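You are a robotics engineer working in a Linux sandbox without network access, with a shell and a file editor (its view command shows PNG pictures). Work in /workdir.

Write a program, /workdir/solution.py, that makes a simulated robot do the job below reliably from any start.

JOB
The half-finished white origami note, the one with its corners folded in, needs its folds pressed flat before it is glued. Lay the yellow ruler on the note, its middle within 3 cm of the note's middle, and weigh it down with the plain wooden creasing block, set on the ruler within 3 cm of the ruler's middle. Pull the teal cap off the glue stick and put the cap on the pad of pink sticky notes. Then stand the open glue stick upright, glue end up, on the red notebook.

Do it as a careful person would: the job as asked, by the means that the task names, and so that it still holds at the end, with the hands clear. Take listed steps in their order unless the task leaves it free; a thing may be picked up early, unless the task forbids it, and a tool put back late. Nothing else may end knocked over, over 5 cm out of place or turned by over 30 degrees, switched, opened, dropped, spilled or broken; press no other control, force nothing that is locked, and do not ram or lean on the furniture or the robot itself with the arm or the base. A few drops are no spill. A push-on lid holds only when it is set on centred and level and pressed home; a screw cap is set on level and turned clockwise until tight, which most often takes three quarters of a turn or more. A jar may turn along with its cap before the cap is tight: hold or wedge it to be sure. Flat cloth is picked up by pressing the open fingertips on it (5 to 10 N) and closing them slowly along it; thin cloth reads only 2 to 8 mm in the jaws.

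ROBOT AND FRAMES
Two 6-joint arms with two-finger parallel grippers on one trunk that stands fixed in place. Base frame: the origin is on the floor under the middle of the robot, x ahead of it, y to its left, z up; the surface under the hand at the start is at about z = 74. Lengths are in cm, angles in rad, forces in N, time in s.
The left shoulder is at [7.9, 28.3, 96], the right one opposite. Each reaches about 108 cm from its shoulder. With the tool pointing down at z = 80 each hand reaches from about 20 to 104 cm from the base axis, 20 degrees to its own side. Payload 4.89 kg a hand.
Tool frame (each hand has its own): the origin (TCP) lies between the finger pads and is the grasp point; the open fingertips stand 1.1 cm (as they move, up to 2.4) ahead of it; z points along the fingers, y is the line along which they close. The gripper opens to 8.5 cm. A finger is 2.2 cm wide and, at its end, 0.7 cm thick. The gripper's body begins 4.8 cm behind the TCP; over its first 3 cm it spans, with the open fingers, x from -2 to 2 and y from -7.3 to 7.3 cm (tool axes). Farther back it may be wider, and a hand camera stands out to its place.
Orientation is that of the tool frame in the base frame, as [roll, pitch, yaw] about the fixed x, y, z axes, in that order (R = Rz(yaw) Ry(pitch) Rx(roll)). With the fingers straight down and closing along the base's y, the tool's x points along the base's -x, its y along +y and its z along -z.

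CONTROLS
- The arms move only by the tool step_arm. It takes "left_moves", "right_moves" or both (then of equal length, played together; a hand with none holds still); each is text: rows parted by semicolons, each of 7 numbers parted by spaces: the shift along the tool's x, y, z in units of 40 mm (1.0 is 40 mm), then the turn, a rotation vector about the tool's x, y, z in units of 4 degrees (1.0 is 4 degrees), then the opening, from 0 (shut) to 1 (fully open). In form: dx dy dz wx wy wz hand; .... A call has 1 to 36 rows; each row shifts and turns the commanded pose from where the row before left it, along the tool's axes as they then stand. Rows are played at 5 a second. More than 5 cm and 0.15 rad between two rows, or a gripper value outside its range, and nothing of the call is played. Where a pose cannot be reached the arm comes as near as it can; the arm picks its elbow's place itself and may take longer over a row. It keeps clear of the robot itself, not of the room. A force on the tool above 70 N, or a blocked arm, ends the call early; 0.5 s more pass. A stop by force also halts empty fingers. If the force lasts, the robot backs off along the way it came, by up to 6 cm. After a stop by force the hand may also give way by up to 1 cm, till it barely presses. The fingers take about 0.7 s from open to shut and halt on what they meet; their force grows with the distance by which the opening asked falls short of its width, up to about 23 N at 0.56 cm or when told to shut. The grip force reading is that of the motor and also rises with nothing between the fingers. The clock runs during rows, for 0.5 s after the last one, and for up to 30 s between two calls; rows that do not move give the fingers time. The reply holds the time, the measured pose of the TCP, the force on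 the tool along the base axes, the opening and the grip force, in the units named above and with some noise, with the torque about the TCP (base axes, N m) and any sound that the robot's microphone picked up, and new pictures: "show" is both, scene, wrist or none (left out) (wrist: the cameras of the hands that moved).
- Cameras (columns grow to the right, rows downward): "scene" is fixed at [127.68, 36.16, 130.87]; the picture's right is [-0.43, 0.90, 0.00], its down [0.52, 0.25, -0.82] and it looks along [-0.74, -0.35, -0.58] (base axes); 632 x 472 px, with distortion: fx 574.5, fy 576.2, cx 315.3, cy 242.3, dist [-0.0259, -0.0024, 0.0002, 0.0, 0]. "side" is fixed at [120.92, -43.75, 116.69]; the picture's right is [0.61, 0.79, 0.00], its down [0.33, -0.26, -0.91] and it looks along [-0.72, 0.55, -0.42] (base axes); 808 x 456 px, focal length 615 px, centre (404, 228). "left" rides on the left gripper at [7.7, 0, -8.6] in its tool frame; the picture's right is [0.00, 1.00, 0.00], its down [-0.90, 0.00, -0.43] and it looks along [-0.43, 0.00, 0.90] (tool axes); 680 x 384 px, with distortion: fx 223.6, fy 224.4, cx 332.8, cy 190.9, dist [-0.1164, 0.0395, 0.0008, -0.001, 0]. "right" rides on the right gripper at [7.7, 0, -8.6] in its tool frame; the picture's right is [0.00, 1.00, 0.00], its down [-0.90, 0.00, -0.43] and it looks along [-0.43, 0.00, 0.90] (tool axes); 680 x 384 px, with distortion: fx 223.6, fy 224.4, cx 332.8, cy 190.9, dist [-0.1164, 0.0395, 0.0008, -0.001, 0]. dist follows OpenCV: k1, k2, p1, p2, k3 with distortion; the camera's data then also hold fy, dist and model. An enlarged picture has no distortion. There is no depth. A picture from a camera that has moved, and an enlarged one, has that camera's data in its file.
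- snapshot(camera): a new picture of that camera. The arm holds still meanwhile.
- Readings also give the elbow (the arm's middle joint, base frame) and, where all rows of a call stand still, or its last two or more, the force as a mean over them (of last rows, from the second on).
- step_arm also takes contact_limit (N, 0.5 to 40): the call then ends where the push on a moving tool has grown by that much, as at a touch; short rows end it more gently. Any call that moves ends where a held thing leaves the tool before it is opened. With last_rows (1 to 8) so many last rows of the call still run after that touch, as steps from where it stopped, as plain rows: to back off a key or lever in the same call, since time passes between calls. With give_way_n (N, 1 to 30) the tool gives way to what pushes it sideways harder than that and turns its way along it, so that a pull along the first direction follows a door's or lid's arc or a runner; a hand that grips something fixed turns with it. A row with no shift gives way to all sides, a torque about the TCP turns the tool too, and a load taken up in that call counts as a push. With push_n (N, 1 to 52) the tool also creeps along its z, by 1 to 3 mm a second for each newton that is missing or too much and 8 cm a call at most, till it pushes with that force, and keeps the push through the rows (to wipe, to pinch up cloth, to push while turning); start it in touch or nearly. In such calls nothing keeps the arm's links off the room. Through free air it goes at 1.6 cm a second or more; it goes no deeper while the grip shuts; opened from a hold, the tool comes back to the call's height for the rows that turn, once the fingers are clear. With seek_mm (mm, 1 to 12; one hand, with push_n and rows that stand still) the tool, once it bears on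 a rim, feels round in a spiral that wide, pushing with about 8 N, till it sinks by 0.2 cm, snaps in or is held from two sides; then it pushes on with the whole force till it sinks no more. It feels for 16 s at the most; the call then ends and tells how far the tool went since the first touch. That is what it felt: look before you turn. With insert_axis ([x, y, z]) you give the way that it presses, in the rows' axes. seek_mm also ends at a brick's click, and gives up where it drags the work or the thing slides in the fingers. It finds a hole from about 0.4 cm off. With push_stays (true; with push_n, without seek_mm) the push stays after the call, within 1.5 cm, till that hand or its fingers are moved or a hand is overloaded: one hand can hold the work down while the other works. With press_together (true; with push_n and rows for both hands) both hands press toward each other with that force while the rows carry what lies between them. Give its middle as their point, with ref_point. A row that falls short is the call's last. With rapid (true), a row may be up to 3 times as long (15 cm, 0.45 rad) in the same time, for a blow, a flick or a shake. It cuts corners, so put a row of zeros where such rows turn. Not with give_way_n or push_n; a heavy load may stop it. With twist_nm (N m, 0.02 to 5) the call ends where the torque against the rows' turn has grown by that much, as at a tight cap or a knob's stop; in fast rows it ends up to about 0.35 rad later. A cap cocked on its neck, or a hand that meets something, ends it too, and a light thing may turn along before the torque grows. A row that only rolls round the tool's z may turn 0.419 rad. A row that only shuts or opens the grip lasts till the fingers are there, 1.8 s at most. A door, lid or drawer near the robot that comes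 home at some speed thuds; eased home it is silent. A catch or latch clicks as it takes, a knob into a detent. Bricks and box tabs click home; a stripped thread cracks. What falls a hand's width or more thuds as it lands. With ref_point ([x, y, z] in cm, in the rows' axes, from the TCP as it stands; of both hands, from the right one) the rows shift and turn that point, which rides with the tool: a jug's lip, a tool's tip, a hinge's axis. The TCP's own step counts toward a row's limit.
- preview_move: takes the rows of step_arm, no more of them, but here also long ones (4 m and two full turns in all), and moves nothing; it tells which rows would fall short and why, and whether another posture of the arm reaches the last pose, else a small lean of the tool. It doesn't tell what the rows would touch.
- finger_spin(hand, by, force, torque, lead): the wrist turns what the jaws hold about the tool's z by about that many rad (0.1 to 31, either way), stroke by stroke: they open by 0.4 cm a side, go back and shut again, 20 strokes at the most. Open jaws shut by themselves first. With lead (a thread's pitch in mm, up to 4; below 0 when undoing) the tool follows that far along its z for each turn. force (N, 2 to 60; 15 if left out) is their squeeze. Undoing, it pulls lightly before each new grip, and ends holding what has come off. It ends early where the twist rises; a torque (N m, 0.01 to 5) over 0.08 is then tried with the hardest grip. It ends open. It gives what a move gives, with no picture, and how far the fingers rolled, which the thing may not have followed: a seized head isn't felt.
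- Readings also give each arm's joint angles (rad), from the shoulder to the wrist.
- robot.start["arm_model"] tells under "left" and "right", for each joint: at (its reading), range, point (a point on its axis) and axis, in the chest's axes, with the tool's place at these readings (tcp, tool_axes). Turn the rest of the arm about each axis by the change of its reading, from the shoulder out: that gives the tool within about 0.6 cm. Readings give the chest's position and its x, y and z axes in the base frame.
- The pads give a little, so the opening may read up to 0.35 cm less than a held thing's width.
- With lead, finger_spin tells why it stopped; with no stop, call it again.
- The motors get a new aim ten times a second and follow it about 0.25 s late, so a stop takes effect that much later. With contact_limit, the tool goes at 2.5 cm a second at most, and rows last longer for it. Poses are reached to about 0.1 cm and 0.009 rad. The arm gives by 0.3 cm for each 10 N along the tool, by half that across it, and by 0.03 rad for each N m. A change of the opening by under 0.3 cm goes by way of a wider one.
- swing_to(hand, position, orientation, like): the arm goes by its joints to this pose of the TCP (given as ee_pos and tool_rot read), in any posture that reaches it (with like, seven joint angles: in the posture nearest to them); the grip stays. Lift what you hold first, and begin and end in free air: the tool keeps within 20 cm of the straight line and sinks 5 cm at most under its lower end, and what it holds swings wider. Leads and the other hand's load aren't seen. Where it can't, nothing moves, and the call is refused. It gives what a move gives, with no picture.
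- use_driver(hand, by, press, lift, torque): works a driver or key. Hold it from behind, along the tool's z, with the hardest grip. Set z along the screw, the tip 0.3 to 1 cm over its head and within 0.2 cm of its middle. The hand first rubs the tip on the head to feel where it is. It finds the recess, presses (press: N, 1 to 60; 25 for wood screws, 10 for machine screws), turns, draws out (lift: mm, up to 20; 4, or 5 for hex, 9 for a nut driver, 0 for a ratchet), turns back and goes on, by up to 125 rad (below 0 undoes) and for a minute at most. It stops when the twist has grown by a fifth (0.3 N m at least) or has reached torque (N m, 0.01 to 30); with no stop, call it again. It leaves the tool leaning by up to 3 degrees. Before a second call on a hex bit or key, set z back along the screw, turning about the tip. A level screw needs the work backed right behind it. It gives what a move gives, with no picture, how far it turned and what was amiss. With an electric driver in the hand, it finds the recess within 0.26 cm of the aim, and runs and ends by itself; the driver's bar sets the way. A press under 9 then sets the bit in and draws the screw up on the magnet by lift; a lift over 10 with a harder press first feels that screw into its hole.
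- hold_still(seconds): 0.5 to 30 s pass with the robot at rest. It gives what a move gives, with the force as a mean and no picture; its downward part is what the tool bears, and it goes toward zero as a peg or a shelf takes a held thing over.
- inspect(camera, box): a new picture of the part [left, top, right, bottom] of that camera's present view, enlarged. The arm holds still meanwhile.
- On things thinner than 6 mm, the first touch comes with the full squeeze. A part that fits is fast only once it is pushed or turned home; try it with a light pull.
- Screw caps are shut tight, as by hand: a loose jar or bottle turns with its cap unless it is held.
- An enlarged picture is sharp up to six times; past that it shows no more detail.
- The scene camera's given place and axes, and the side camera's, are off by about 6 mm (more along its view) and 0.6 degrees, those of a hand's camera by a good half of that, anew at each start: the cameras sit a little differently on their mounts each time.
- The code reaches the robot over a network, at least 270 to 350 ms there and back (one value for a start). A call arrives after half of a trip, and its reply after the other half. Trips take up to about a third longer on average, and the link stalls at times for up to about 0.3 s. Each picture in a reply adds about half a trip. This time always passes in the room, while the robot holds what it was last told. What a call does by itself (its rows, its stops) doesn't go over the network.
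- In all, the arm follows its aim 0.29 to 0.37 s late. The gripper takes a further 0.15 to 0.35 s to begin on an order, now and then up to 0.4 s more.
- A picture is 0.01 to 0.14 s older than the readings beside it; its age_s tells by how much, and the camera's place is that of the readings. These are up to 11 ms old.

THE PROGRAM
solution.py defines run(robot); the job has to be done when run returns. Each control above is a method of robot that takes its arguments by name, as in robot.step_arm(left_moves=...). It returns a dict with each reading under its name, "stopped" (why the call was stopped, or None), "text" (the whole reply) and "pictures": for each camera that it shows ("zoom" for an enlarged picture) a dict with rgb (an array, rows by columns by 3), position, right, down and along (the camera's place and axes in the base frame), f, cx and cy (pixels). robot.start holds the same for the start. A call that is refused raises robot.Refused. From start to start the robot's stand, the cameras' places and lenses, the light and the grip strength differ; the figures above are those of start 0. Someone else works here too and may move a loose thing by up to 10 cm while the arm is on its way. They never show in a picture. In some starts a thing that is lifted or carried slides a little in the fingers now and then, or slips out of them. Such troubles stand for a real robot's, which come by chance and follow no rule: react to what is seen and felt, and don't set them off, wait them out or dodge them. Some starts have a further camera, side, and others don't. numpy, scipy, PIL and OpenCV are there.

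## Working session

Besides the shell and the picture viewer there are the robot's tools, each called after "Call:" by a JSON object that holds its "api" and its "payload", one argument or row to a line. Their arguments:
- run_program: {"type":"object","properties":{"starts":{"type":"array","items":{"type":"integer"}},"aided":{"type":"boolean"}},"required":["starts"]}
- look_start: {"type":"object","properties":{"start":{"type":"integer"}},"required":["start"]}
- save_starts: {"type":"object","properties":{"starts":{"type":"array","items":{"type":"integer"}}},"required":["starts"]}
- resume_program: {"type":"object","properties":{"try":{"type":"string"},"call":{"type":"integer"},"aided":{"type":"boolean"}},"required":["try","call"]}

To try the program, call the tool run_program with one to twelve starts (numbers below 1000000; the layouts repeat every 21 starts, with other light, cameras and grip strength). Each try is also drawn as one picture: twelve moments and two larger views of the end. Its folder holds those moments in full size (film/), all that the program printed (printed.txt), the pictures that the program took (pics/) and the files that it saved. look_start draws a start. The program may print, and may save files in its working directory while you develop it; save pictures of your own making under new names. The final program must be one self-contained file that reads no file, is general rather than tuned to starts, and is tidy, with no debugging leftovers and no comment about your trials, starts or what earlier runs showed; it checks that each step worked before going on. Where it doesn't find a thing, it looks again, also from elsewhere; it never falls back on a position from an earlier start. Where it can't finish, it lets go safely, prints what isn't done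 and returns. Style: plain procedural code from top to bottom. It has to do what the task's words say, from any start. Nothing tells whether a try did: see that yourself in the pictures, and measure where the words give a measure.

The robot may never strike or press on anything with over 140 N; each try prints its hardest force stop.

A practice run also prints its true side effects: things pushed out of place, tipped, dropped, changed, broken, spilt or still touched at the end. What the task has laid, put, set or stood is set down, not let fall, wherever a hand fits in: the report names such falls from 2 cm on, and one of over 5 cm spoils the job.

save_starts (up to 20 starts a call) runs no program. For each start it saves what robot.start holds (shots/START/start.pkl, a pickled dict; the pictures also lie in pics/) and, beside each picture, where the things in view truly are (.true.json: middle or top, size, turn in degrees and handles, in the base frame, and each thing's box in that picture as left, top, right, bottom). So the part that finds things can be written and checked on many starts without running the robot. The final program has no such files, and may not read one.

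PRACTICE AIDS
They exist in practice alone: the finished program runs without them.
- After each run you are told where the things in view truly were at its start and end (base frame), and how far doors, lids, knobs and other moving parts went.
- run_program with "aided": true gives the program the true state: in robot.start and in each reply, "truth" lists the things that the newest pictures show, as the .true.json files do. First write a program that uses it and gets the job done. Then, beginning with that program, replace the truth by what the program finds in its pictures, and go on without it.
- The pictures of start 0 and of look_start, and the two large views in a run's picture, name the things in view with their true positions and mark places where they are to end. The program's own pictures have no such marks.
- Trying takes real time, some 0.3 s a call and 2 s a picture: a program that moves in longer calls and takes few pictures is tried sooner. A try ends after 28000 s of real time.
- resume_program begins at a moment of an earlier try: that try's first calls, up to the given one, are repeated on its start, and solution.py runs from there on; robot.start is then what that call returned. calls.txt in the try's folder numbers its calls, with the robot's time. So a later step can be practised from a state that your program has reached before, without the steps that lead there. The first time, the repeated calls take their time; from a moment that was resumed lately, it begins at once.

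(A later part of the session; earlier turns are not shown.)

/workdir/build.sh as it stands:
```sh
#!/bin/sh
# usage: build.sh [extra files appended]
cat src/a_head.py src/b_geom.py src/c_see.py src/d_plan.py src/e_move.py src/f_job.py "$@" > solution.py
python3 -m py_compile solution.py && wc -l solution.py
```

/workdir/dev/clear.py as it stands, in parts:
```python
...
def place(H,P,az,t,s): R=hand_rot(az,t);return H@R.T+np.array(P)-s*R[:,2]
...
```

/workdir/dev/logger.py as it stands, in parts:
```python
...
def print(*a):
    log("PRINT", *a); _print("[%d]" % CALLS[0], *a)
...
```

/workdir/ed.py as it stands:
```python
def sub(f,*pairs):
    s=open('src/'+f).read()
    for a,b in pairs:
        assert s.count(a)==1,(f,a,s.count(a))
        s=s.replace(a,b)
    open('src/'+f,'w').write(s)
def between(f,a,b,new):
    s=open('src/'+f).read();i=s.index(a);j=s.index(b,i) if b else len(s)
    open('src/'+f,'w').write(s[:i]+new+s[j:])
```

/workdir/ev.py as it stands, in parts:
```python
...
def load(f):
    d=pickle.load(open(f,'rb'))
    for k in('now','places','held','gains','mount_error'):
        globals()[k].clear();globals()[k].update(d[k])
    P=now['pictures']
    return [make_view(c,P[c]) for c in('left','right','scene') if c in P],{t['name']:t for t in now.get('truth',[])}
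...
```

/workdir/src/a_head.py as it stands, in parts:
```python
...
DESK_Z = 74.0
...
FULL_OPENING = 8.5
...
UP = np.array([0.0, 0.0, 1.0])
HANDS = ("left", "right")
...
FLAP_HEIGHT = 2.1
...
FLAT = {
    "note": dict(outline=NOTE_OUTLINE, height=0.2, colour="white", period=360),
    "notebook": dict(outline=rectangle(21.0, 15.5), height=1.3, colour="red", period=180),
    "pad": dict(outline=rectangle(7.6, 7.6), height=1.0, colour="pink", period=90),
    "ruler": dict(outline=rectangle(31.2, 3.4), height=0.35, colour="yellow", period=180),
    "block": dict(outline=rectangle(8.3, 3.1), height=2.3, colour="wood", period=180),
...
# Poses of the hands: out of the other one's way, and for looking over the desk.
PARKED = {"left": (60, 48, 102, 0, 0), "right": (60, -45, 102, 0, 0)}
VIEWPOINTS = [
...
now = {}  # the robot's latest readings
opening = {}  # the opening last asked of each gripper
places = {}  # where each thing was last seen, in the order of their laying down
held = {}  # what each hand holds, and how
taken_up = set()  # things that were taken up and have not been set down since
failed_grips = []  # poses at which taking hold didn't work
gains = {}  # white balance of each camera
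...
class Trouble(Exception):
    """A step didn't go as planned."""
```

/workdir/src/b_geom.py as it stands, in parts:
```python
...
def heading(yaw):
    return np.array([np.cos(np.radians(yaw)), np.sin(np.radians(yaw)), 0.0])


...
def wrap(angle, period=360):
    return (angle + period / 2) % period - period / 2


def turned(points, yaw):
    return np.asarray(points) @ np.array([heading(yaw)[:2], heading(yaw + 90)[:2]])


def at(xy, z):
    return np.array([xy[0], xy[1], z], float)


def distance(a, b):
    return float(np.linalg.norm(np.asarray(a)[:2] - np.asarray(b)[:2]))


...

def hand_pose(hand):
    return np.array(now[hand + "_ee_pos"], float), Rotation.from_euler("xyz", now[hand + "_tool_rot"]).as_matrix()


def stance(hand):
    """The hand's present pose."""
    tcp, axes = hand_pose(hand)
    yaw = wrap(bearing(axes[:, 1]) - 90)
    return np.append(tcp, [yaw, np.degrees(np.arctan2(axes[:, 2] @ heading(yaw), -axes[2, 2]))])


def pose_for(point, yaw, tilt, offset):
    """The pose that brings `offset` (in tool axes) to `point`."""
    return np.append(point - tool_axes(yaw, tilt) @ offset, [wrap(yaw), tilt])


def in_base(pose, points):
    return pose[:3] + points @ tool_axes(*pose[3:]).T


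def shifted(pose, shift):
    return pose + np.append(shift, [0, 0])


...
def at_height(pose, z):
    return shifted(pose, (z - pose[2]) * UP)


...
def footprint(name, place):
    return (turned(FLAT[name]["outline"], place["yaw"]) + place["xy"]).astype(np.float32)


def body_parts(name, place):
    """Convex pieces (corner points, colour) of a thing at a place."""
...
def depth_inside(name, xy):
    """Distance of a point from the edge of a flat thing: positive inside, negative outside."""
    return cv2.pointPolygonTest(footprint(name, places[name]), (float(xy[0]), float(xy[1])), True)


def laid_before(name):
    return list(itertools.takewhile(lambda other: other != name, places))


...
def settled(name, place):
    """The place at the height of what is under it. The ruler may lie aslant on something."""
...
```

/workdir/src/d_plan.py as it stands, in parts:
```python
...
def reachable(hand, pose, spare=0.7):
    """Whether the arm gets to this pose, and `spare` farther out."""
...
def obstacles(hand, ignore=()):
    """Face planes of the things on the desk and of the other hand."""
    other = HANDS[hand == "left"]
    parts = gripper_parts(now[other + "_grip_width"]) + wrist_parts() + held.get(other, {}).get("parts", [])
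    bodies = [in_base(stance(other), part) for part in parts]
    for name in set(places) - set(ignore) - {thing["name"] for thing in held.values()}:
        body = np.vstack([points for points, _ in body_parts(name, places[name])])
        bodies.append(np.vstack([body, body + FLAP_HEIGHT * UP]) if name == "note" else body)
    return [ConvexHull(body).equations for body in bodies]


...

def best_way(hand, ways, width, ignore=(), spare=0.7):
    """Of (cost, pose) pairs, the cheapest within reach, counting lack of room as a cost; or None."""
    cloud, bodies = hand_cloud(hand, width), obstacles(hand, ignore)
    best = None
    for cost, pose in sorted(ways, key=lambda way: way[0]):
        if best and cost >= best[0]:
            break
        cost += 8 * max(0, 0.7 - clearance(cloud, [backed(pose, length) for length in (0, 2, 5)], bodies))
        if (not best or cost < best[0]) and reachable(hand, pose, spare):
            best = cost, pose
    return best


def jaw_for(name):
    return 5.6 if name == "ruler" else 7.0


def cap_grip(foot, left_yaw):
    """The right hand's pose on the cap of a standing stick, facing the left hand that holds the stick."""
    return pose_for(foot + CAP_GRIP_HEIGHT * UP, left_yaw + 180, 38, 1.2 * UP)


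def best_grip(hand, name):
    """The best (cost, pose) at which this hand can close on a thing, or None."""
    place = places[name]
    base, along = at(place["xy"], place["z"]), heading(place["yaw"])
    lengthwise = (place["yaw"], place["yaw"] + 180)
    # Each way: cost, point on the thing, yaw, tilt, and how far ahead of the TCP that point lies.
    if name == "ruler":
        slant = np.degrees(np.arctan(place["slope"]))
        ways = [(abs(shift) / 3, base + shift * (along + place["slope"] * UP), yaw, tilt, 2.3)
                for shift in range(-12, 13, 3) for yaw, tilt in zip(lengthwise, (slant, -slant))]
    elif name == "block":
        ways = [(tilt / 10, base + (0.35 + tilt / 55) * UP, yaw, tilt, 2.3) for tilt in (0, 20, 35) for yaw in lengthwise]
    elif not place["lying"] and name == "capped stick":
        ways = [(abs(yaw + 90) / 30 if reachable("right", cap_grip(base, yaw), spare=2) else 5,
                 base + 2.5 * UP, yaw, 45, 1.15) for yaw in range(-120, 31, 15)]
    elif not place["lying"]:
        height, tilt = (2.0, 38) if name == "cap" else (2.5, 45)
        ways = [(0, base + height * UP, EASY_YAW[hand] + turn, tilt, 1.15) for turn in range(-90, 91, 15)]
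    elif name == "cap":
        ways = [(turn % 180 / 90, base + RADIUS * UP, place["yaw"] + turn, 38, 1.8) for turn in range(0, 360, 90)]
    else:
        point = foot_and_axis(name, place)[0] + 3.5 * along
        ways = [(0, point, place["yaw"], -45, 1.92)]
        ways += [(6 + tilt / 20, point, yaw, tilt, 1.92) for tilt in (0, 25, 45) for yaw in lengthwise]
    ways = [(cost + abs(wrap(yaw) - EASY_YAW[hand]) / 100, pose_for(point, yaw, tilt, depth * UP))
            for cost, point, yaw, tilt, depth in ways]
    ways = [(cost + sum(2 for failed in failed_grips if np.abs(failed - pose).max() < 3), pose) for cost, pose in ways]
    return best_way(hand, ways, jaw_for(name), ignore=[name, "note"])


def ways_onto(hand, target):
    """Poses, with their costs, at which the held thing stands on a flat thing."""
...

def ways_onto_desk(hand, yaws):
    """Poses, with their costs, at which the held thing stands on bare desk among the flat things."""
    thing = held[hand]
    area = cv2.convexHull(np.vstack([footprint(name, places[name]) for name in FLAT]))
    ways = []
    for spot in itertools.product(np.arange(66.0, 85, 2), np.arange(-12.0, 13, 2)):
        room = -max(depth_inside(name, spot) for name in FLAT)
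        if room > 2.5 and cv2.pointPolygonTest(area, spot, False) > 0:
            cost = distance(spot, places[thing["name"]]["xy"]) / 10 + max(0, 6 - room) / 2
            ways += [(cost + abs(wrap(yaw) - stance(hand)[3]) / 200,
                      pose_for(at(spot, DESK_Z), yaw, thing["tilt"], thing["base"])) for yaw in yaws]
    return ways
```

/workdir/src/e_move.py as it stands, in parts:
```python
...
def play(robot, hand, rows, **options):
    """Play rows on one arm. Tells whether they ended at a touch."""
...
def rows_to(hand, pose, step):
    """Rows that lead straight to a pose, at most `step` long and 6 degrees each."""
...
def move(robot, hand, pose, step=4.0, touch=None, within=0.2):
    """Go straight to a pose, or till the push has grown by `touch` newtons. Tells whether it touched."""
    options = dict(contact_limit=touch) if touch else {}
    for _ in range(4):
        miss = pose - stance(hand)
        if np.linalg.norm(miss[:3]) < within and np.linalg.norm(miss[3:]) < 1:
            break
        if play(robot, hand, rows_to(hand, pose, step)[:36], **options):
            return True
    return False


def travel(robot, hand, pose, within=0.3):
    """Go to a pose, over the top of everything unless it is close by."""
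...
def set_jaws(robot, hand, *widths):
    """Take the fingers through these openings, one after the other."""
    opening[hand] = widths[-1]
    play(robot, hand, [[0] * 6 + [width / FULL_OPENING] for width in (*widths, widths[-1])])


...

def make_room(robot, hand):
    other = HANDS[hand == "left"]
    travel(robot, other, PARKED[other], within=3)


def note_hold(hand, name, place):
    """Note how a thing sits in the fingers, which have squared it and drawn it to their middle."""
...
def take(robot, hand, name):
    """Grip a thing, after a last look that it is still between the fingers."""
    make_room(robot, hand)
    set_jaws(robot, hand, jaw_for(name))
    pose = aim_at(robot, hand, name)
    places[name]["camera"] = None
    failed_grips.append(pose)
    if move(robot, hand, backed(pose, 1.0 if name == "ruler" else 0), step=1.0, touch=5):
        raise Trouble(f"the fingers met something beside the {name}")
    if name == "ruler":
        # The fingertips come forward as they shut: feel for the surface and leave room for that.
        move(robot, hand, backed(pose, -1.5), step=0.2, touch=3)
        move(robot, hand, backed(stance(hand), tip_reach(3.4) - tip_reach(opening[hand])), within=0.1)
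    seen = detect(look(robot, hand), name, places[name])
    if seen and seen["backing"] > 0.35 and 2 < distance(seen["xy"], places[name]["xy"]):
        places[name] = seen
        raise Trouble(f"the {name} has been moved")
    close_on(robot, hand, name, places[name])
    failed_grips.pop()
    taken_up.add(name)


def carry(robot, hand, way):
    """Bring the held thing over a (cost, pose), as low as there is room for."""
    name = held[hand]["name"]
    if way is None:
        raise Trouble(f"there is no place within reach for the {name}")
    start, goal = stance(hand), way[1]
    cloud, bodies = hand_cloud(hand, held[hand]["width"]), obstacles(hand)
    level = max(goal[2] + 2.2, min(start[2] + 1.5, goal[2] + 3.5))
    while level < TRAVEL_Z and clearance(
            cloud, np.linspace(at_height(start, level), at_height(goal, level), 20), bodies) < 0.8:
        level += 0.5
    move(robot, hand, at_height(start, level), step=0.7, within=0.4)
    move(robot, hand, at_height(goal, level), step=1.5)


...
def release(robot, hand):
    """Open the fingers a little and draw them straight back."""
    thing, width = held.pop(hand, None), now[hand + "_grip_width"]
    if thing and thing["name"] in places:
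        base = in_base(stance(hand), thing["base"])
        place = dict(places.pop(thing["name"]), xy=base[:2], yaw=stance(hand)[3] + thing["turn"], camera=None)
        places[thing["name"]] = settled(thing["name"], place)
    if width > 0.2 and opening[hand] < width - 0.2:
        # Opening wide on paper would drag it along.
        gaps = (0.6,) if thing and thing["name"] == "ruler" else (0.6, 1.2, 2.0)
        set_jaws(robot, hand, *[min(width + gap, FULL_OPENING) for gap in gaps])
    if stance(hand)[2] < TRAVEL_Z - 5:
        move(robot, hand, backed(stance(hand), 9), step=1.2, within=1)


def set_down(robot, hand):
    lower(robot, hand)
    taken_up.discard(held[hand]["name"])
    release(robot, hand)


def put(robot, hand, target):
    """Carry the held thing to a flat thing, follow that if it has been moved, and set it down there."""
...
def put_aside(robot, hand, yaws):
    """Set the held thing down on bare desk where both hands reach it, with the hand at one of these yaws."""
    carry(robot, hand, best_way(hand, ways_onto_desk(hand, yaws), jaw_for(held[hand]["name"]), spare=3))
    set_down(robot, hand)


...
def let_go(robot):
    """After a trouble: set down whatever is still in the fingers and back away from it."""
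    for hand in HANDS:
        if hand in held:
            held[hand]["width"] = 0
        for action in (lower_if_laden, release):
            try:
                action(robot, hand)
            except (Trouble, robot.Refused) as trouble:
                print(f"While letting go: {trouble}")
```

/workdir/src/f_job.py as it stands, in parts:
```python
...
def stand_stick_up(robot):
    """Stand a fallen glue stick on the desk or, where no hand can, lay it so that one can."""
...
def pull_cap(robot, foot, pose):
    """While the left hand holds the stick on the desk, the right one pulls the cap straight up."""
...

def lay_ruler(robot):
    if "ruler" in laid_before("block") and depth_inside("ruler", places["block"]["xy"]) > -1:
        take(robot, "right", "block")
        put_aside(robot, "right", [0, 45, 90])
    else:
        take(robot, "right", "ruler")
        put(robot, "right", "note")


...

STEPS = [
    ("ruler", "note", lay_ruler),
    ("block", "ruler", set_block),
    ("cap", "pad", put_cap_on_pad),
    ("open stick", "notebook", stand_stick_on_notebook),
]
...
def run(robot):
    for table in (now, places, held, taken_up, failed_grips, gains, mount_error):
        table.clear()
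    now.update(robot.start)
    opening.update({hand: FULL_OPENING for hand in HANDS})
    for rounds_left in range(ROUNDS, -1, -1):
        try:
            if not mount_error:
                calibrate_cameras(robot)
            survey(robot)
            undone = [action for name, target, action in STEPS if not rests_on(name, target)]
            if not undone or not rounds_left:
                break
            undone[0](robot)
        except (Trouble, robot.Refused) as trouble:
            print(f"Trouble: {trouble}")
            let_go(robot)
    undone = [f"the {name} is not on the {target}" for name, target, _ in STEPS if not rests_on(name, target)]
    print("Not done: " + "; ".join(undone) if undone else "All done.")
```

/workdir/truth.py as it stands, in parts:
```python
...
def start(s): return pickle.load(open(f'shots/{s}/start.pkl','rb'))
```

View /workdir/v.png

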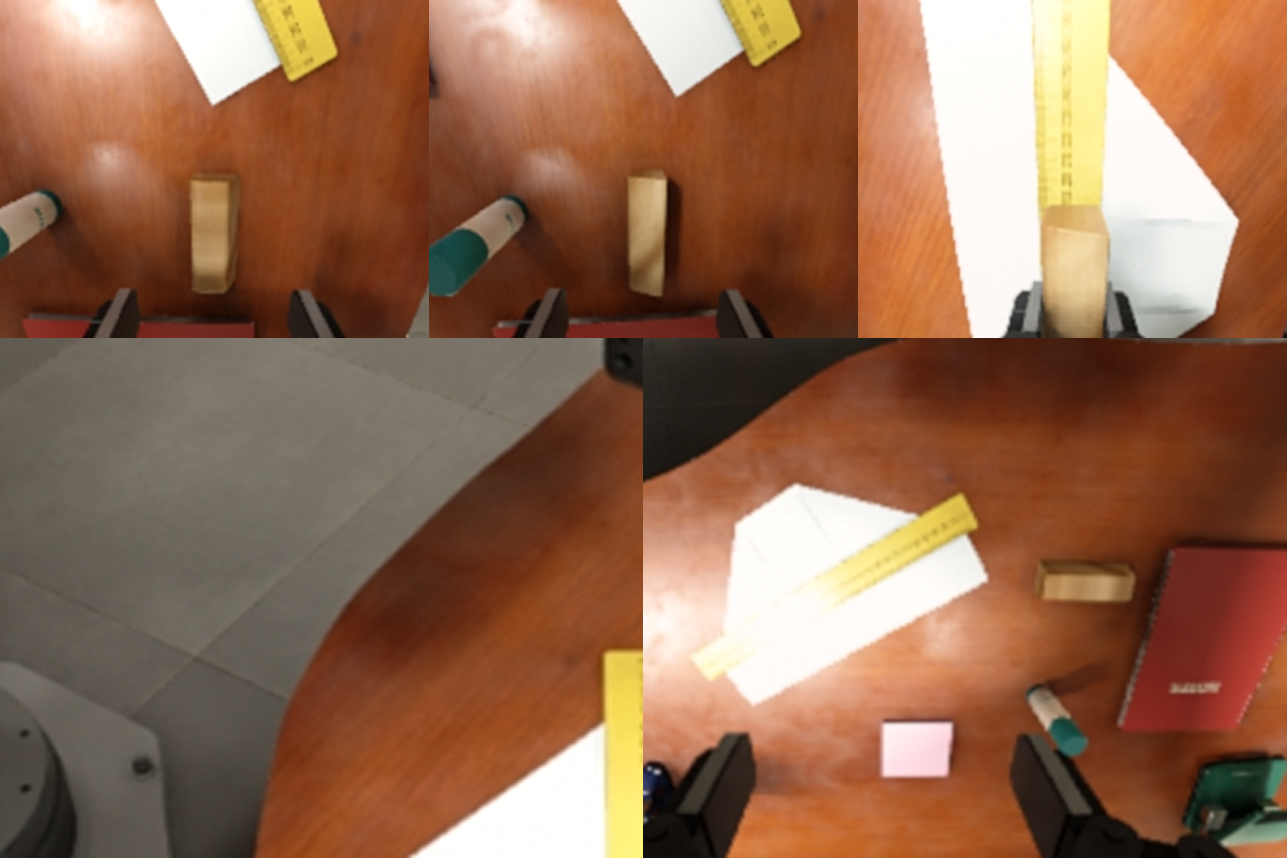

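```bash
cd /workdir && cat > /tmp/e.py <<'EOF'
import sys; sys.path.insert(0,'/workdir')
from ed import *
sub('a_head.py',
 ('"left": (60, 48, 102, 0, 0), "right": (60, -45, 102, 0, 0)','"left": (60, 52, 102, 0, 0), "right": (60, -45, 102, 0, 0)'),
 ('taken_up = set()  # things that were taken up and have not been set down since',
  'taken_up = set()  # things that were taken up and have not been set down since\nlet_go_at = {}  # where each thing last left the fingers'))
sub('b_geom.py',('''def hand_pose(hand):''','''def other_hand(hand):
    return "right" if hand == "left" else "left"


def hand_pose(hand):'''))
sub('d_plan.py',
 ('''    other = HANDS[hand == "left"]
''','''    other = other_hand(hand)
'''),
 ('''    for name in set(places) - set(ignore) - {thing["name"] for thing in held.values()}:
        body = np.vstack([points for points, _ in body_parts(name, places[name])])
        bodies.append(np.vstack([body, body + FLAP_HEIGHT * UP]) if name == "note" else body)
''','''    flaps_up = "ruler" in taken_up or distance(places["ruler"]["xy"], places["note"]["xy"]) > 3
    for name in set(places) - set(ignore) - {thing["name"] for thing in held.values()}:
        body = np.vstack([points for points, _ in body_parts(name, places[name])])
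        bodies.append(np.vstack([body, body + FLAP_HEIGHT * UP]) if name == "note" and flaps_up else body)
'''),
 ('''    elif not place["lying"] and name == "capped stick":''','''    elif not place["lying"] and name == "capped stick" and hand == "left":'''),
 ('''        ways = [(tilt / 10, base + (0.35 + tilt / 55) * UP, yaw, tilt, 2.3) for tilt in (0, 20, 35) for yaw in lengthwise]
''','''        ways = [(0, base + 0.35 * UP, yaw, 0, 2.3) for yaw in lengthwise]
'''))
between('d_plan.py','def ways_onto_desk',None,'''def ways_onto_desk(hand, yaws):
    """Poses, with their costs, at which the held thing stands on bare desk in reach of both hands."""
    thing = held[hand]
    area = cv2.convexHull(np.vstack([footprint(name, places[name]) for name in FLAT]))[:, 0]
    ways = []
    for spot in itertools.product(*[np.arange(float(low), high, 2) for low, high in zip(area.min(0), area.max(0))]):
        room = -max(depth_inside(name, spot) for name in FLAT if name != thing["name"])
        if room > 3 and cv2.pointPolygonTest(area, spot, False) > 0 \\
                and all(reachable(either, np.append(at(spot, 85), [0, 0]), spare=1) for either in HANDS):
            cost = distance(spot, places[thing["name"]]["xy"]) / 10 + max(0, 7 - room) / 2
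            ways += [(cost + abs(wrap(yaw) - stance(hand)[3]) / 200,
                      pose_for(at(spot, DESK_Z), yaw, thing["tilt"], thing["base"])) for yaw in yaws]
    return ways
''')
sub('e_move.py',
 ('''        if play(robot, hand, rows_to(hand, pose, step)[:36], **options):
            return True
    return False
''','''        if play(robot, hand, rows_to(hand, pose, step)[:36], **options):
            return True
    if np.linalg.norm((pose - stance(hand))[:3]) > within + 3:
        raise Trouble(f"the {hand} hand can't get to {pose[:3].round()}")
    return False
'''),
 ('''def make_room(robot, hand):
    other = HANDS[hand == "left"]
    travel(robot, other, PARKED[other], within=3)


''',''),
 ('''    make_room(robot, hand)
''','''    travel(robot, other_hand(hand), PARKED[other_hand(hand)], within=3)
'''),
 ('''    if seen and seen["backing"] > 0.35 and 2 < distance(seen["xy"], places[name]["xy"]):
        places[name] = seen
        raise Trouble(f"the {name} has been moved")
''','''    if seen and seen["backing"] > 0.35:
        # From this close the ruler's ends are out of sight, so only its sideways shift counts.
        leeway = (np.inf, 0.6) if name == "ruler" else (2, 2)
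        if np.any(np.abs(turned(seen["xy"] - places[name]["xy"], -pose[3])) > leeway):
            raise Trouble(f"the {name} has been moved")
'''),
 ('''    level = max(goal[2] + 2.2, min(start[2] + 1.5, goal[2] + 3.5))
''','''    level = max(goal[2] + (1.5 if name in FLAT else 2.2), min(start[2] + 1.5, goal[2] + 3.5))
'''),
 ('''        places[thing["name"]] = settled(thing["name"], place)
''','''        places[thing["name"]], let_go_at[thing["name"]] = settled(thing["name"], place), base
'''),
 ('''jaw_for(held[hand]["name"]), spare=3))''','''jaw_for(held[hand]["name"])))'''))
sub('d_plan.py',
 ('''def best_way(hand, ways, width, ignore=(), spare=0.7):''','''def best_way(hand, ways, width, ignore=()):'''),
 ('''reachable(hand, pose, spare):''','''reachable(hand, pose):'''))
sub('f_job.py',
 ('''        for hand in HANDS:
            opening[hand] = FULL_OPENING
            travel(robot, hand, viewpoint[hand], within=3)
''','''        # The hand that has to go outward goes first, to make way for the other.
        leftward = sum(viewpoint[hand][1] - stance(hand)[1] for hand in HANDS) > 0
        for hand in HANDS if leftward else HANDS[::-1]:
            opening[hand] = FULL_OPENING
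            travel(robot, hand, viewpoint[hand], within=3)
'''),
 ('''    for table in (now, places, held, taken_up, failed_grips,''','''    for table in (now, places, held, taken_up, let_go_at, failed_grips,'''))
between('f_job.py','def lay_ruler','STEPS = [','''def tip_block_back(robot, hand):
    """With one finger, roll the block off its narrow side, back toward where it fell from."""
    pose = stance(hand)
    back = heading(pose[3] + 90)
    back *= np.copysign(1, (let_go_at.get("block", pose[:3]) - pose[:3]) @ back)
    del held[hand]
    set_jaws(robot, hand, 3.0, 3.6, jaw_for("block"))
    move(robot, hand, shifted(pose, 1.8 * back + 0.95 * UP), step=0.6, touch=5)
    move(robot, hand, shifted(pose, 5.8 * back + 3.0 * UP), step=0.25, touch=5)
    release(robot, hand)


def fetch(robot, hand, name):
    """Take a thing with this hand and say so, or else do what has to be done before it can be taken."""
    if not places[name].get("lying") or name == "cap":
        taker = hand if best_grip(hand, name) else other_hand(hand)
        take(robot, taker, name)
        if name == "block" and held[taker]["width"] < 2.7:
            tip_block_back(robot, taker)
        elif taker != hand:
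            put_aside(robot, taker, stance(taker)[3] + np.array([0, -45, 45]))
    else:
        stand_stick_up(robot)
    return hand in held


def lay_ruler(robot):
    if "ruler" in laid_before("block") and depth_inside("ruler", places["block"]["xy"]) > -1:
        if fetch(robot, "right", "block"):
            put_aside(robot, "right", [0, 45, 90])
    elif fetch(robot, "right", "ruler"):
        put(robot, "right", "note")


def set_block(robot):
    if fetch(robot, "right", "block"):
        put(robot, "right", "ruler")


def put_cap_on_pad(robot):
    if "cap" in places:
        if fetch(robot, "right", "cap"):
            put(robot, "right", "pad")
    elif fetch(robot, "left", "capped stick"):
        foot = in_base(stance("left"), held["left"]["base"])
        pose = cap_grip(foot, stance("left")[3])
        if reachable("right", pose):
            pull_cap(robot, foot, pose)
            put(robot, "right", "pad")
            release(robot, "left")
        else:
            put_aside(robot, "left", [-90, -60])


def stand_stick_on_notebook(robot):
    if fetch(robot, "left", "open stick"):
        put(robot, "left", "notebook")


''')
EOF
python3 /tmp/e.py && cat > dev/resume14.py <<'EOF'
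import os
_run2 = _run
def _run(robot):
    print("cwd", os.getcwd(), list(robot.start))
    _survey = survey
    def s(robot):
        let_go_at.setdefault("block", np.array([80.24, 6.62, 77]))
        return _survey(robot)
    globals()["survey"] = s
    del STEPS[2:]
    if "arm_model" not in robot.start:
        robot.start["arm_model"] = pickle.load(open("/workdir/runs/007_start14/look070.pkl", "rb"))["now"]["arm_model"]
    _run2(robot)
EOF
./build.sh dev/logger.py dev/resume14.py; sed -n 68,72p runs/007_start14/calls.txt | cut -c1-150
```

```text
1133 solution.py
68 234.0 s step_arm
69 238.3 s step_arm
70 239.4 s step_arm
71 257.3 s step_arm
72 259.0 s step_arm
```

```bash
cd /workdir && cat > /tmp/e.py <<'EOF'
import sys; sys.path.insert(0,'/workdir')
from ed import *
sub('d_plan.py',
 ('''        ways = [(0, base + 0.35 * UP, yaw, 0, 2.3) for yaw in lengthwise]
''','''        ways = [(tilt / 10, base + (0.35 + tilt / 55) * UP, yaw, tilt, 2.3)
                for tilt in (0, 20, 35) for yaw in lengthwise]
'''))
EOF
python3 /tmp/e.py && ./build.sh dev/logger.py dev/resume14.py
```

```text
1134 solution.py
```

Call:
{"api": "resume_program", "payload": {
  "try": "runs/007_start14",
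  "call": 70,
  "aided": true
}}

```text
start 14: the program ran to its end; ended at 330 s after 22 calls; force stops 0; side effects: none; picture: runs/008_start14/film.png
truly, at the start (base frame, cm): ruler middle [65.5, 23.9, 74.1], turned -90.0 degrees; folded note middle [82.1, -17.0, 74.4]; creasing block middle [80.0, 7.0, 75.2], turned -90.0 degrees; glue stick middle [93.0, 5.0, 78.5], turned -90.0 degrees; notebook middle [87.0, 23.0, 74.6], turned -90.0 degrees; origami square middle [70.5, 62.0, 74.0]
truly, at the end (base frame, cm): ruler middle [82.0, -17.4, 74.2], turned -60.0 degrees; folded note middle [82.1, -17.0, 74.1]; creasing block middle [81.5, -17.3, 75.6], turned -60.0 degrees; glue stick middle [93.0, 5.0, 78.5], turned -90.0 degrees; notebook middle [87.0, 23.0, 74.6], turned -90.0 degrees; glue stick cap middle [93.0, 5.0, 82.2], turned -90.0 degrees; sticky notes middle [100.0, -8.0, 74.5], turned -90.0 degrees; pencil middle [107.9, -31.1, 82.7], turned -89.0 degrees; colored pencil middle [107.9, -31.9, 82.6], turned -90.0 degrees; colored pencil middle [107.9, -32.7, 82.7], turned -91.0 degrees; pencil pot middle [106.0, -31.9, 78.8], turned -90.0 degrees; hole punch lever middle [109.8, 35.0, 79.5], turned to -0.0 degrees (shut 0.0, open 27.0)
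truly, parts that move: hole punch lever turns from 0 (shut) to 27 (open) degrees: -0 at the start, -0 to -0 on the way, -0 at the end
[0] cwd /workdir/runs/008_start14 ['stopped', 'text', 'time', 'left_ee_pos', 'left_tool_rot', 'left_force', 'left_mean force', 'left_wrist_torque', 'left_grip_width', 'left_grasp_force', 'left_joint angles', 'left_elbow', 'right_ee_pos', 'right_tool_rot', 'right_force', 'right_mean force', 'right_wrist_torque', 'right_grip_width', 'right_grasp_force', 'right_joint angles', 'right_elbow', "left joints allow a turn about the tool's z of", "right joints allow a turn about the tool's z of", 'chest position', 'chest axes', 'truth', 'pictures', 'arm_model']
[22] All done.
```

```bash
cd /workdir && grep -E "block|^  " runs/008_start14/log.txt | cut -c1-130 | head -24; grep -E "TRUE.*tilt" runs/007_start14/log.txt | grep block | tail -1
```

```text
  1 t241.9 L1 [ 74.04  26.05 102.    -0.03  -0.  ] w8.54 F[-0.1, 0.7, 0.2] R1 [ 79.98 -11.9  101.82  -0.09  -0.17] w8.52 F[-0.3, -
  2 t244.7 L1 [ 74.04  26.05 102.01  -0.03  -0.  ] w8.54 F[1.0, -0.2, 0.7] R1 [ 79.98 -11.9  101.82  -0.09  -0.17] w8.52 F[-1.4, -
DET 2 block glob [80.16  7.2 ] z74.0 yaw 89  right s0.79 b1.40 TRUE [80.3  7.3 75.2] yaw -91.0 tilt 0 err 0.17 3.6s
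CALL take right block
  3 t277.6 L8 [ 59.83  51.92 101.92   0.02   0.11] w8.54 F[0.0, -0.2, -0.3]   
  4 t279.4 R2 [ 79.98 -11.89 101.83  -0.09  -0.17] w6.98 F[0.8, 0.2, 0.6]   
  5 t283.4 R15 [80.06  7.14 95.07 89.07 -0.17] w6.98 F[-0.2, -0.7, 0.4]   
  6 t284.5 R1 [80.24  7.22 91.71 89.53  0.29] w6.98 F[0.2, 0.3, -0.2]   
  7 t285.6 R1 [80.25  7.23 91.72 89.53  0.29] w6.98 F[0.5, -0.4, 0.6] both  
DET 7 block near [80.46  7.06] z74.0 yaw 89  right s0.85 b1.05 TRUE [80.3  7.3 75.2] yaw -91.0 tilt 0 err 0.29 0.7s
  8 t288.3 R2 [80.4   7.08 85.75 89.01 -0.17] w6.98 F[0.5, -0.4, 0.4]   
  9 t289.5 R1 [80.42  7.08 85.71 89.01 -0.11] w6.98 F[0.0, 0.0, 0.0] both  
DET 9 block near [80.44  7.03] z74.0 yaw 89  right s0.83 b1.02 TRUE [80.3  7.3 75.2] yaw -91.0 tilt 0 err 0.31 0.9s
  10 t295.6 R10 [80.36  7.1  76.59 89.36  0.17] w6.98 F[-0.6, -0.3, -0.8]  5 
  11 t296.7 R1 [80.37  7.1  76.61 89.36  0.17] w6.98 F[-0.3, 0.6, 0.0] both  
DET 11 block near [80.4   7.08] z74.0 yaw 89  right s0.74 b0.98 TRUE [80.3  7.3 75.2] yaw -91.0 tilt 0 err 0.25 0.8s
  12 t301.1 R6 [80.37  7.1  76.64 89.36  0.17] w3.29 F[-0.5, -0.2, 1.0]   
  13 t302.9 R3 [80.39  7.03 78.63 89.36  0.17] w3.29 F[-0.6, -0.1, -0.1]   
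  14 t307.2 R17 [ 81.58 -17.49  78.74 120.01   0.  ] w3.29 F[-0.1, -0.3, 0.2]   
  15 t308.3 R1 [ 81.58 -17.5   78.71 119.9   -0.  ] w3.29 F[0.5, -0.3, -0.7] both  
  16 t313.8 R36 [ 81.59 -17.49  76.99 119.9    0.11] w3.29 F[0.6, -0.1, 0.7]  3 stopped in row 10 (right hand): the force on the t
  17 t316.3 R4 [ 81.6 -17.5  77.  119.9   0. ] w5.31 F[0.1, 0.4, 0.4]   
  18 t318.8 R8 [ 81.56 -17.52  86.02 119.9   -0.  ] w5.31 F[-0.1, 0.2, -0.2]   
  19 t320.5 R3 [ 81.55 -17.54  94.97 119.9   -0.  ] w8.53 F[0.3, 0.5, -0.7]   
DET 167 block near [ 81.72 -17.79] z74.5 yaw 119  left s0.46 b0.53 TRUE [ 81.8 -17.9  76.1] yaw -59.0 tilt 90 err 0.14 0.9s
```

```bash
cd /workdir && cat > dev/faults.py <<'EOF'


# ---- development fault harness (not part of the final program)
import os, re
FAULT = {1: "block_side", 2: "cap_high", 3: "cap_low", 4: "stick_drop", 5: "capped_topple", 6: "pull_slip", 7: "pull_half",
         8: "ruler_off", 9: "block_far", 10: "stick_topple", 11: "cap_topple"}[int(re.search(r"start(\d+)", os.getcwd())[1]) % 100]
DONE = []
def once(name):
    if FAULT == name and not DONE:
        DONE.append(1); print("FAULT", name); return True
def drop(robot, hand):
    play(robot, hand, [[0] * 6 + [0.6]] * 5)
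    opening[hand] = 0.6 * FULL_OPENING
    raise Trouble("forced drop")
def rolled_down(robot, hand, rx, ry):
    move(robot, hand, shifted(stance(hand), 6 * UP), step=1)
    play(robot, hand, [[0, 0, 0, rx / 56, ry / 56, 0, 0]] * 14)
    play(robot, hand, [[*(-UP @ hand_pose(hand)[1]) * 0.07, 0, 0, 0, 0]] * 36, contact_limit=3)
    play(robot, hand, [[*(UP @ hand_pose(hand)[1]) * 0.15, 0, 0, 0, 0]])
    held[hand]["width"] = 0
    opening[hand] = now[hand + "_grip_width"] + 1.0
    play(robot, hand, [[0] * 6 + [opening[hand] / 8.5]] * 3 + [[0, 0, -0.2, 0, 0, 0, opening[hand] / 8.5]] * 10)
_put, _lower, _close_on, _rests_on = put, lower, close_on, rests_on
def put(robot, hand, target):
    name = held[hand]["name"]
    if name == "block" and once("block_side"):
        p = stance(hand); rolled_down(robot, hand, 68, 0)
        lean = -hand_pose(hand)[1][:, 2] * [1, 1, 0]
        held.pop(hand); let_go_at["block"] = p[:3] - 3.5 * lean
        print("leant toward", lean)
        move(robot, hand, at_height(stance(hand), 95)); raise Trouble("forced tip")
    if name == "block" and once("block_far"):
        carry(robot, hand, (0, pose_for(at((places["capped stick"]["xy"][0] - 3.5, -9), 74), 75, 0, held[hand]["base"]))); set_down(robot, hand)
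        _best = best_grip
        def bg(hand, name):
            return None if hand == "right" and name == "block" and places[name]["xy"][0] > 83 else _best(hand, name)
        globals()["best_grip"] = bg
        return
    if name == "cap" and once("cap_high"):
        drop(robot, hand)
    if name == "cap" and once("cap_topple"):
        move(robot, hand, shifted(stance(hand), [0, 0, -5, ]), step=1)
        play(robot, hand, [[0, 0, 0, 1.1, 0, 0, 0]] * 14); drop(robot, hand)
    if name == "open stick" and once("stick_drop"):
        move(robot, hand, shifted(stance(hand), [-3, 3, 3.5]), step=1); drop(robot, hand)
    if name == "open stick" and once("stick_topple"):
        move(robot, hand, shifted(stance(hand), [-3, 0, 3.0]), step=1)
        move(robot, hand, stance(hand) + [0, 0, 0, 0, -35], step=1); drop(robot, hand)
    if name == "ruler" and once("ruler_off"):
        carry(robot, hand, (0, shifted(best_way(hand, ways_onto(hand, target), 5, [target, "note"])[1], [-4, -2, 0]))); set_down(robot, hand)
        globals()["rests_on"] = lambda n, t: True if n == "ruler" and not _rests_on("block", "ruler") and len(DONE) < 2 else (n == "ruler" and DONE.append(1)) or _rests_on(n, t)
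        return
    _put(robot, hand, target)
def lower(robot, hand):
    if held.get(hand, {}).get("name") == "cap" and once("cap_low"):
        drop(robot, hand)
    _lower(robot, hand)
def close_on(robot, hand, name, place):
    _close_on(robot, hand, name, place)
    if name == "capped stick" and once("capped_topple"):
        taken_up.add(name)
        move(robot, hand, shifted(stance(hand), [-4, 0, 3.0]), step=1)
        move(robot, hand, stance(hand) + [0, 0, 0, 60, 0], step=2)
        move(robot, hand, stance(hand) + [0, 0, 0, 0, -35], step=1); drop(robot, hand)
    if name == "cap" and once("pull_slip"):
        drop(robot, hand)
    if name == "cap" and once("pull_half"):
        move(robot, hand, shifted(stance(hand), 1.6 * UP), step=0.4); drop(robot, hand)
if FAULT.startswith(("block", "ruler")):
    del STEPS[2:]
else:
    del STEPS[:2]
EOF
./build.sh dev/logger.py dev/faults.py
```

```text
1193 solution.py
```

Call:
{"api": "run_program", "payload": {
  "starts": [1001,1002,1005,1010],
  "aided": true
}}

```text
start 1001: the program ran to its end; ended at 404 s after 114 calls; force stops 0; side effects: none; picture: runs/009_start1001/film.png
truly, at the start (base frame, cm): ruler middle [65.5, 23.9, 74.1], turned -90.0 degrees; folded note middle [82.1, -17.0, 74.4]; creasing block middle [80.0, 7.0, 75.2], turned -90.0 degrees; glue stick middle [93.0, 5.0, 78.5], turned -90.0 degrees; notebook middle [87.0, 23.0, 74.6], turned -90.0 degrees
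truly, at the end (base frame, cm): ruler middle [81.9, -17.5, 74.2], turned -60.0 degrees; folded note middle [82.2, -17.0, 74.1]; creasing block middle [81.7, -18.1, 75.6], turned -60.0 degrees; glue stick middle [93.0, 5.0, 78.5], turned -90.0 degrees; notebook middle [87.0, 23.0, 74.6], turned -90.0 degrees; glue stick cap middle [93.0, 5.0, 82.2], turned -90.0 degrees; sticky notes middle [100.0, -8.0, 74.5], turned -90.0 degrees; pencil middle [107.9, -31.1, 82.7], turned -89.0 degrees; colored pencil middle [107.9, -31.9, 82.6], turned -90.0 degrees; colored pencil middle [107.9, -32.7, 82.7], turned -91.0 degrees; pencil pot middle [106.0, -31.9, 78.8], turned -90.0 degrees; hole punch lever middle [109.8, 35.0, 79.5], turned to -0.0 degrees (shut 0.0, open 27.0)
truly, parts that move: hole punch lever turns from 0 (shut) to 27 (open) degrees: -0 at the start, -0 to -0 on the way, -0 at the end
[16] Trouble: the ruler has been moved
[36] Trouble: the ruler slipped from the fingers
[76] FAULT block_side
[80] Trouble: the right arm was stopped: stopped in row 13 (right hand): the arm was blocked; the commanded pose is now the measured one
[114] All done.

start 1002: the program ran to its end; ended at 455 s after 124 calls; force stops 0; side effects: glue stick/cap tipped; picture: runs/009_start1002/film.png
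truly, at the start (base frame, cm): ruler middle [65.5, 18.9, 74.1], turned -90.0 degrees; folded note middle [82.1, -22.0, 74.4]; creasing block middle [80.0, 2.0, 75.2], turned -90.0 degrees; glue stick middle [93.0, 0.0, 78.5], turned -90.0 degrees; notebook middle [87.0, 18.0, 74.6], turned -90.0 degrees
truly, at the end (base frame, cm): ruler middle [65.5, 18.9, 74.1], turned -90.0 degrees; folded note middle [82.1, -22.0, 74.4]; creasing block middle [80.0, 2.0, 75.2], turned -90.0 degrees; glue stick middle [86.8, 17.5, 79.8], turned -107.0 degrees; notebook middle [87.0, 18.0, 74.6], turned -90.0 degrees; origami square middle [70.5, 57.0, 74.0]; glue stick cap middle [100.2, -13.1, 76.5], turned -16.0 degrees; origami square middle [88.0, 58.5, 74.0]; sticky notes middle [100.0, -13.0, 74.5], turned -90.0 degrees
truly, parts that move: hole punch lever turns from 0 (shut) to 27 (open) degrees: -0 at the start, -0 to -0 on the way, -0 at the end; embosser lever turns from 0 (shut) to 18 (open) degrees: -0 at the start, -0 to -0 on the way, -0 at the end; crayon case lid turns from 0 (shut) to 115 (open) degrees: -0 at the start, -0 to -0 on the way, -0 at the end; pencil sharpener crank turns from 0 (shut) to 360 (open) degrees: 0 at the start, 0 to 0 on the way, 0 at the end
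[42] FAULT cap_high
[43] Trouble: forced drop
[70] Trouble: the cap slipped from the fingers
[124] All done.

start 1005: the program ran to its end; ended at 1589 s after 407 calls; force stops 0; side effects: glue stick tipped; picture: runs/009_start1005/film.png
truly, at the start (base frame, cm): ruler middle [65.5, 23.9, 74.1], turned -90.0 degrees; folded note middle [82.1, -17.0, 74.4]; creasing block middle [80.0, 7.0, 75.2], turned -90.0 degrees; glue stick middle [93.0, 5.0, 78.5], turned -90.0 degrees; notebook middle [87.0, 23.0, 74.6], turned -90.0 degrees
truly, at the end (base frame, cm): ruler middle [65.5, 23.9, 74.1], turned -90.0 degrees; folded note middle [82.1, -17.0, 74.4]; creasing block middle [79.7, 7.0, 75.2], turned -90.0 degrees; glue stick middle [84.8, 3.7, 75.3], turned -37.0 degrees; notebook middle [87.0, 23.0, 74.6], turned -90.0 degrees; glue stick cap middle [87.1, 6.7, 75.3], turned -37.0 degrees; sticky notes middle [100.0, -8.0, 74.5], turned -90.0 degrees; pencil middle [107.9, -31.1, 82.7], turned -89.0 degrees; colored pencil middle [107.9, -31.9, 82.6], turned -90.0 degrees; colored pencil middle [107.9, -32.7, 82.7], turned -91.0 degrees; pencil pot middle [106.0, -31.9, 78.8], turned -90.0 degrees; hole punch lever middle [109.8, 35.0, 79.5], turned to -0.0 degrees (shut 0.0, open 27.0)
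truly, parts that move: hole punch lever turns from 0 (shut) to 27 (open) degrees: -0 at the start, -0 to -0 on the way, -0 at the end; embosser lever turns from 0 (shut) to 18 (open) degrees: -0 at the start, -0 to -0 on the way, -0 at the end; crayon case lid turns from 0 (shut) to 115 (open) degrees: -0 at the start, -0 to -0 on the way, -0 at the end
[14] FAULT capped_topple
[18] Trouble: forced drop
[39] Trouble: the capped stick slipped from the fingers
[56] Trouble: the fingers met something beside the capped stick
[69] Trouble: the fingers met something beside the capped stick
[86] Trouble: the fingers met something beside the capped stick
[104] Trouble: the fingers met something beside the capped stick
[121] Trouble: the fingers met something beside the capped stick
[136] Trouble: the fingers met something beside the capped stick
[152] Trouble: the fingers met something beside the capped stick
[165] Trouble: the fingers met something beside the capped stick
[183] Trouble: no steady sight of the capped stick
[196] Trouble: the fingers met something beside the capped stick
[215] Trouble: the fingers met something beside the capped stick
[233] Trouble: the fingers met something beside the capped stick
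[251] Trouble: the fingers met something beside the capped stick
[267] Trouble: the fingers met something beside the capped stick
[285] Trouble: no steady sight of the capped stick
[300] Trouble: the fingers met something beside the capped stick
[317] Trouble: the fingers met something beside the capped stick
[335] Trouble: the fingers met something beside the capped stick
[352] Trouble: the fingers met something beside the capped stick
[370] Trouble: no steady sight of the capped stick
[386] Trouble: the fingers met something beside the capped stick
[402] Trouble: the fingers met something beside the capped stick
[407] Not done: the cap is not on the pad; the open stick is not on the notebook

start 1010: the program ran to its end; ended at 687 s after 167 calls; force stops 0; side effects: none; picture: runs/009_start1010/film.png
truly, at the start (base frame, cm): ruler middle [65.5, 23.9, 74.1], turned -90.0 degrees; folded note middle [82.1, -17.0, 74.4]; creasing block middle [80.0, 7.0, 75.2], turned -90.0 degrees; glue stick middle [93.0, 5.0, 78.5], turned -90.0 degrees; notebook middle [87.0, 23.0, 74.6], turned -90.0 degrees; origami square middle [70.5, 62.0, 74.0]; glue stick cap middle [93.0, 5.0, 82.2], turned -90.0 degrees
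truly, at the end (base frame, cm): ruler middle [65.5, 23.9, 74.1], turned -90.0 degrees; folded note middle [82.1, -17.0, 74.4]; creasing block middle [80.0, 7.0, 75.2], turned -90.0 degrees; glue stick middle [86.9, 22.5, 79.8], turned -139.0 degrees; notebook middle [87.0, 23.0, 74.6], turned -90.0 degrees; glue stick cap middle [99.7, -8.3, 76.5], turned 155.0 degrees; sticky notes middle [100.0, -8.0, 74.5], turned -90.0 degrees; pencil middle [107.9, -31.1, 82.7], turned -89.0 degrees; colored pencil middle [107.9, -31.9, 82.6], turned -90.0 degrees; colored pencil middle [107.9, -32.7, 82.7], turned -91.0 degrees; pencil pot middle [106.0, -31.9, 78.8], turned -90.0 degrees; hole punch lever middle [109.8, 35.0, 79.5], turned to -0.0 degrees (shut 0.0, open 27.0)
truly, parts that move: hole punch lever turns from 0 (shut) to 27 (open) degrees: -0 at the start, -0 to -0 on the way, -0 at the end; crayon case lid turns from 0 (shut) to 115 (open) degrees: -0 at the start, -0 to -0 on the way, -0 at the end; embosser lever turns from 0 (shut) to 18 (open) degrees: -0 at the start, -0 to -0 on the way, -0 at the end; pencil sharpener crank turns from 0 (shut) to 360 (open) degrees: 0 at the start, 0 to 0 on the way, 0 at the end
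[70] FAULT stick_topple
[73] Trouble: forced drop
[88] Trouble: the open stick has been moved
[103] Trouble: the open stick has been moved
[167] All done.
```

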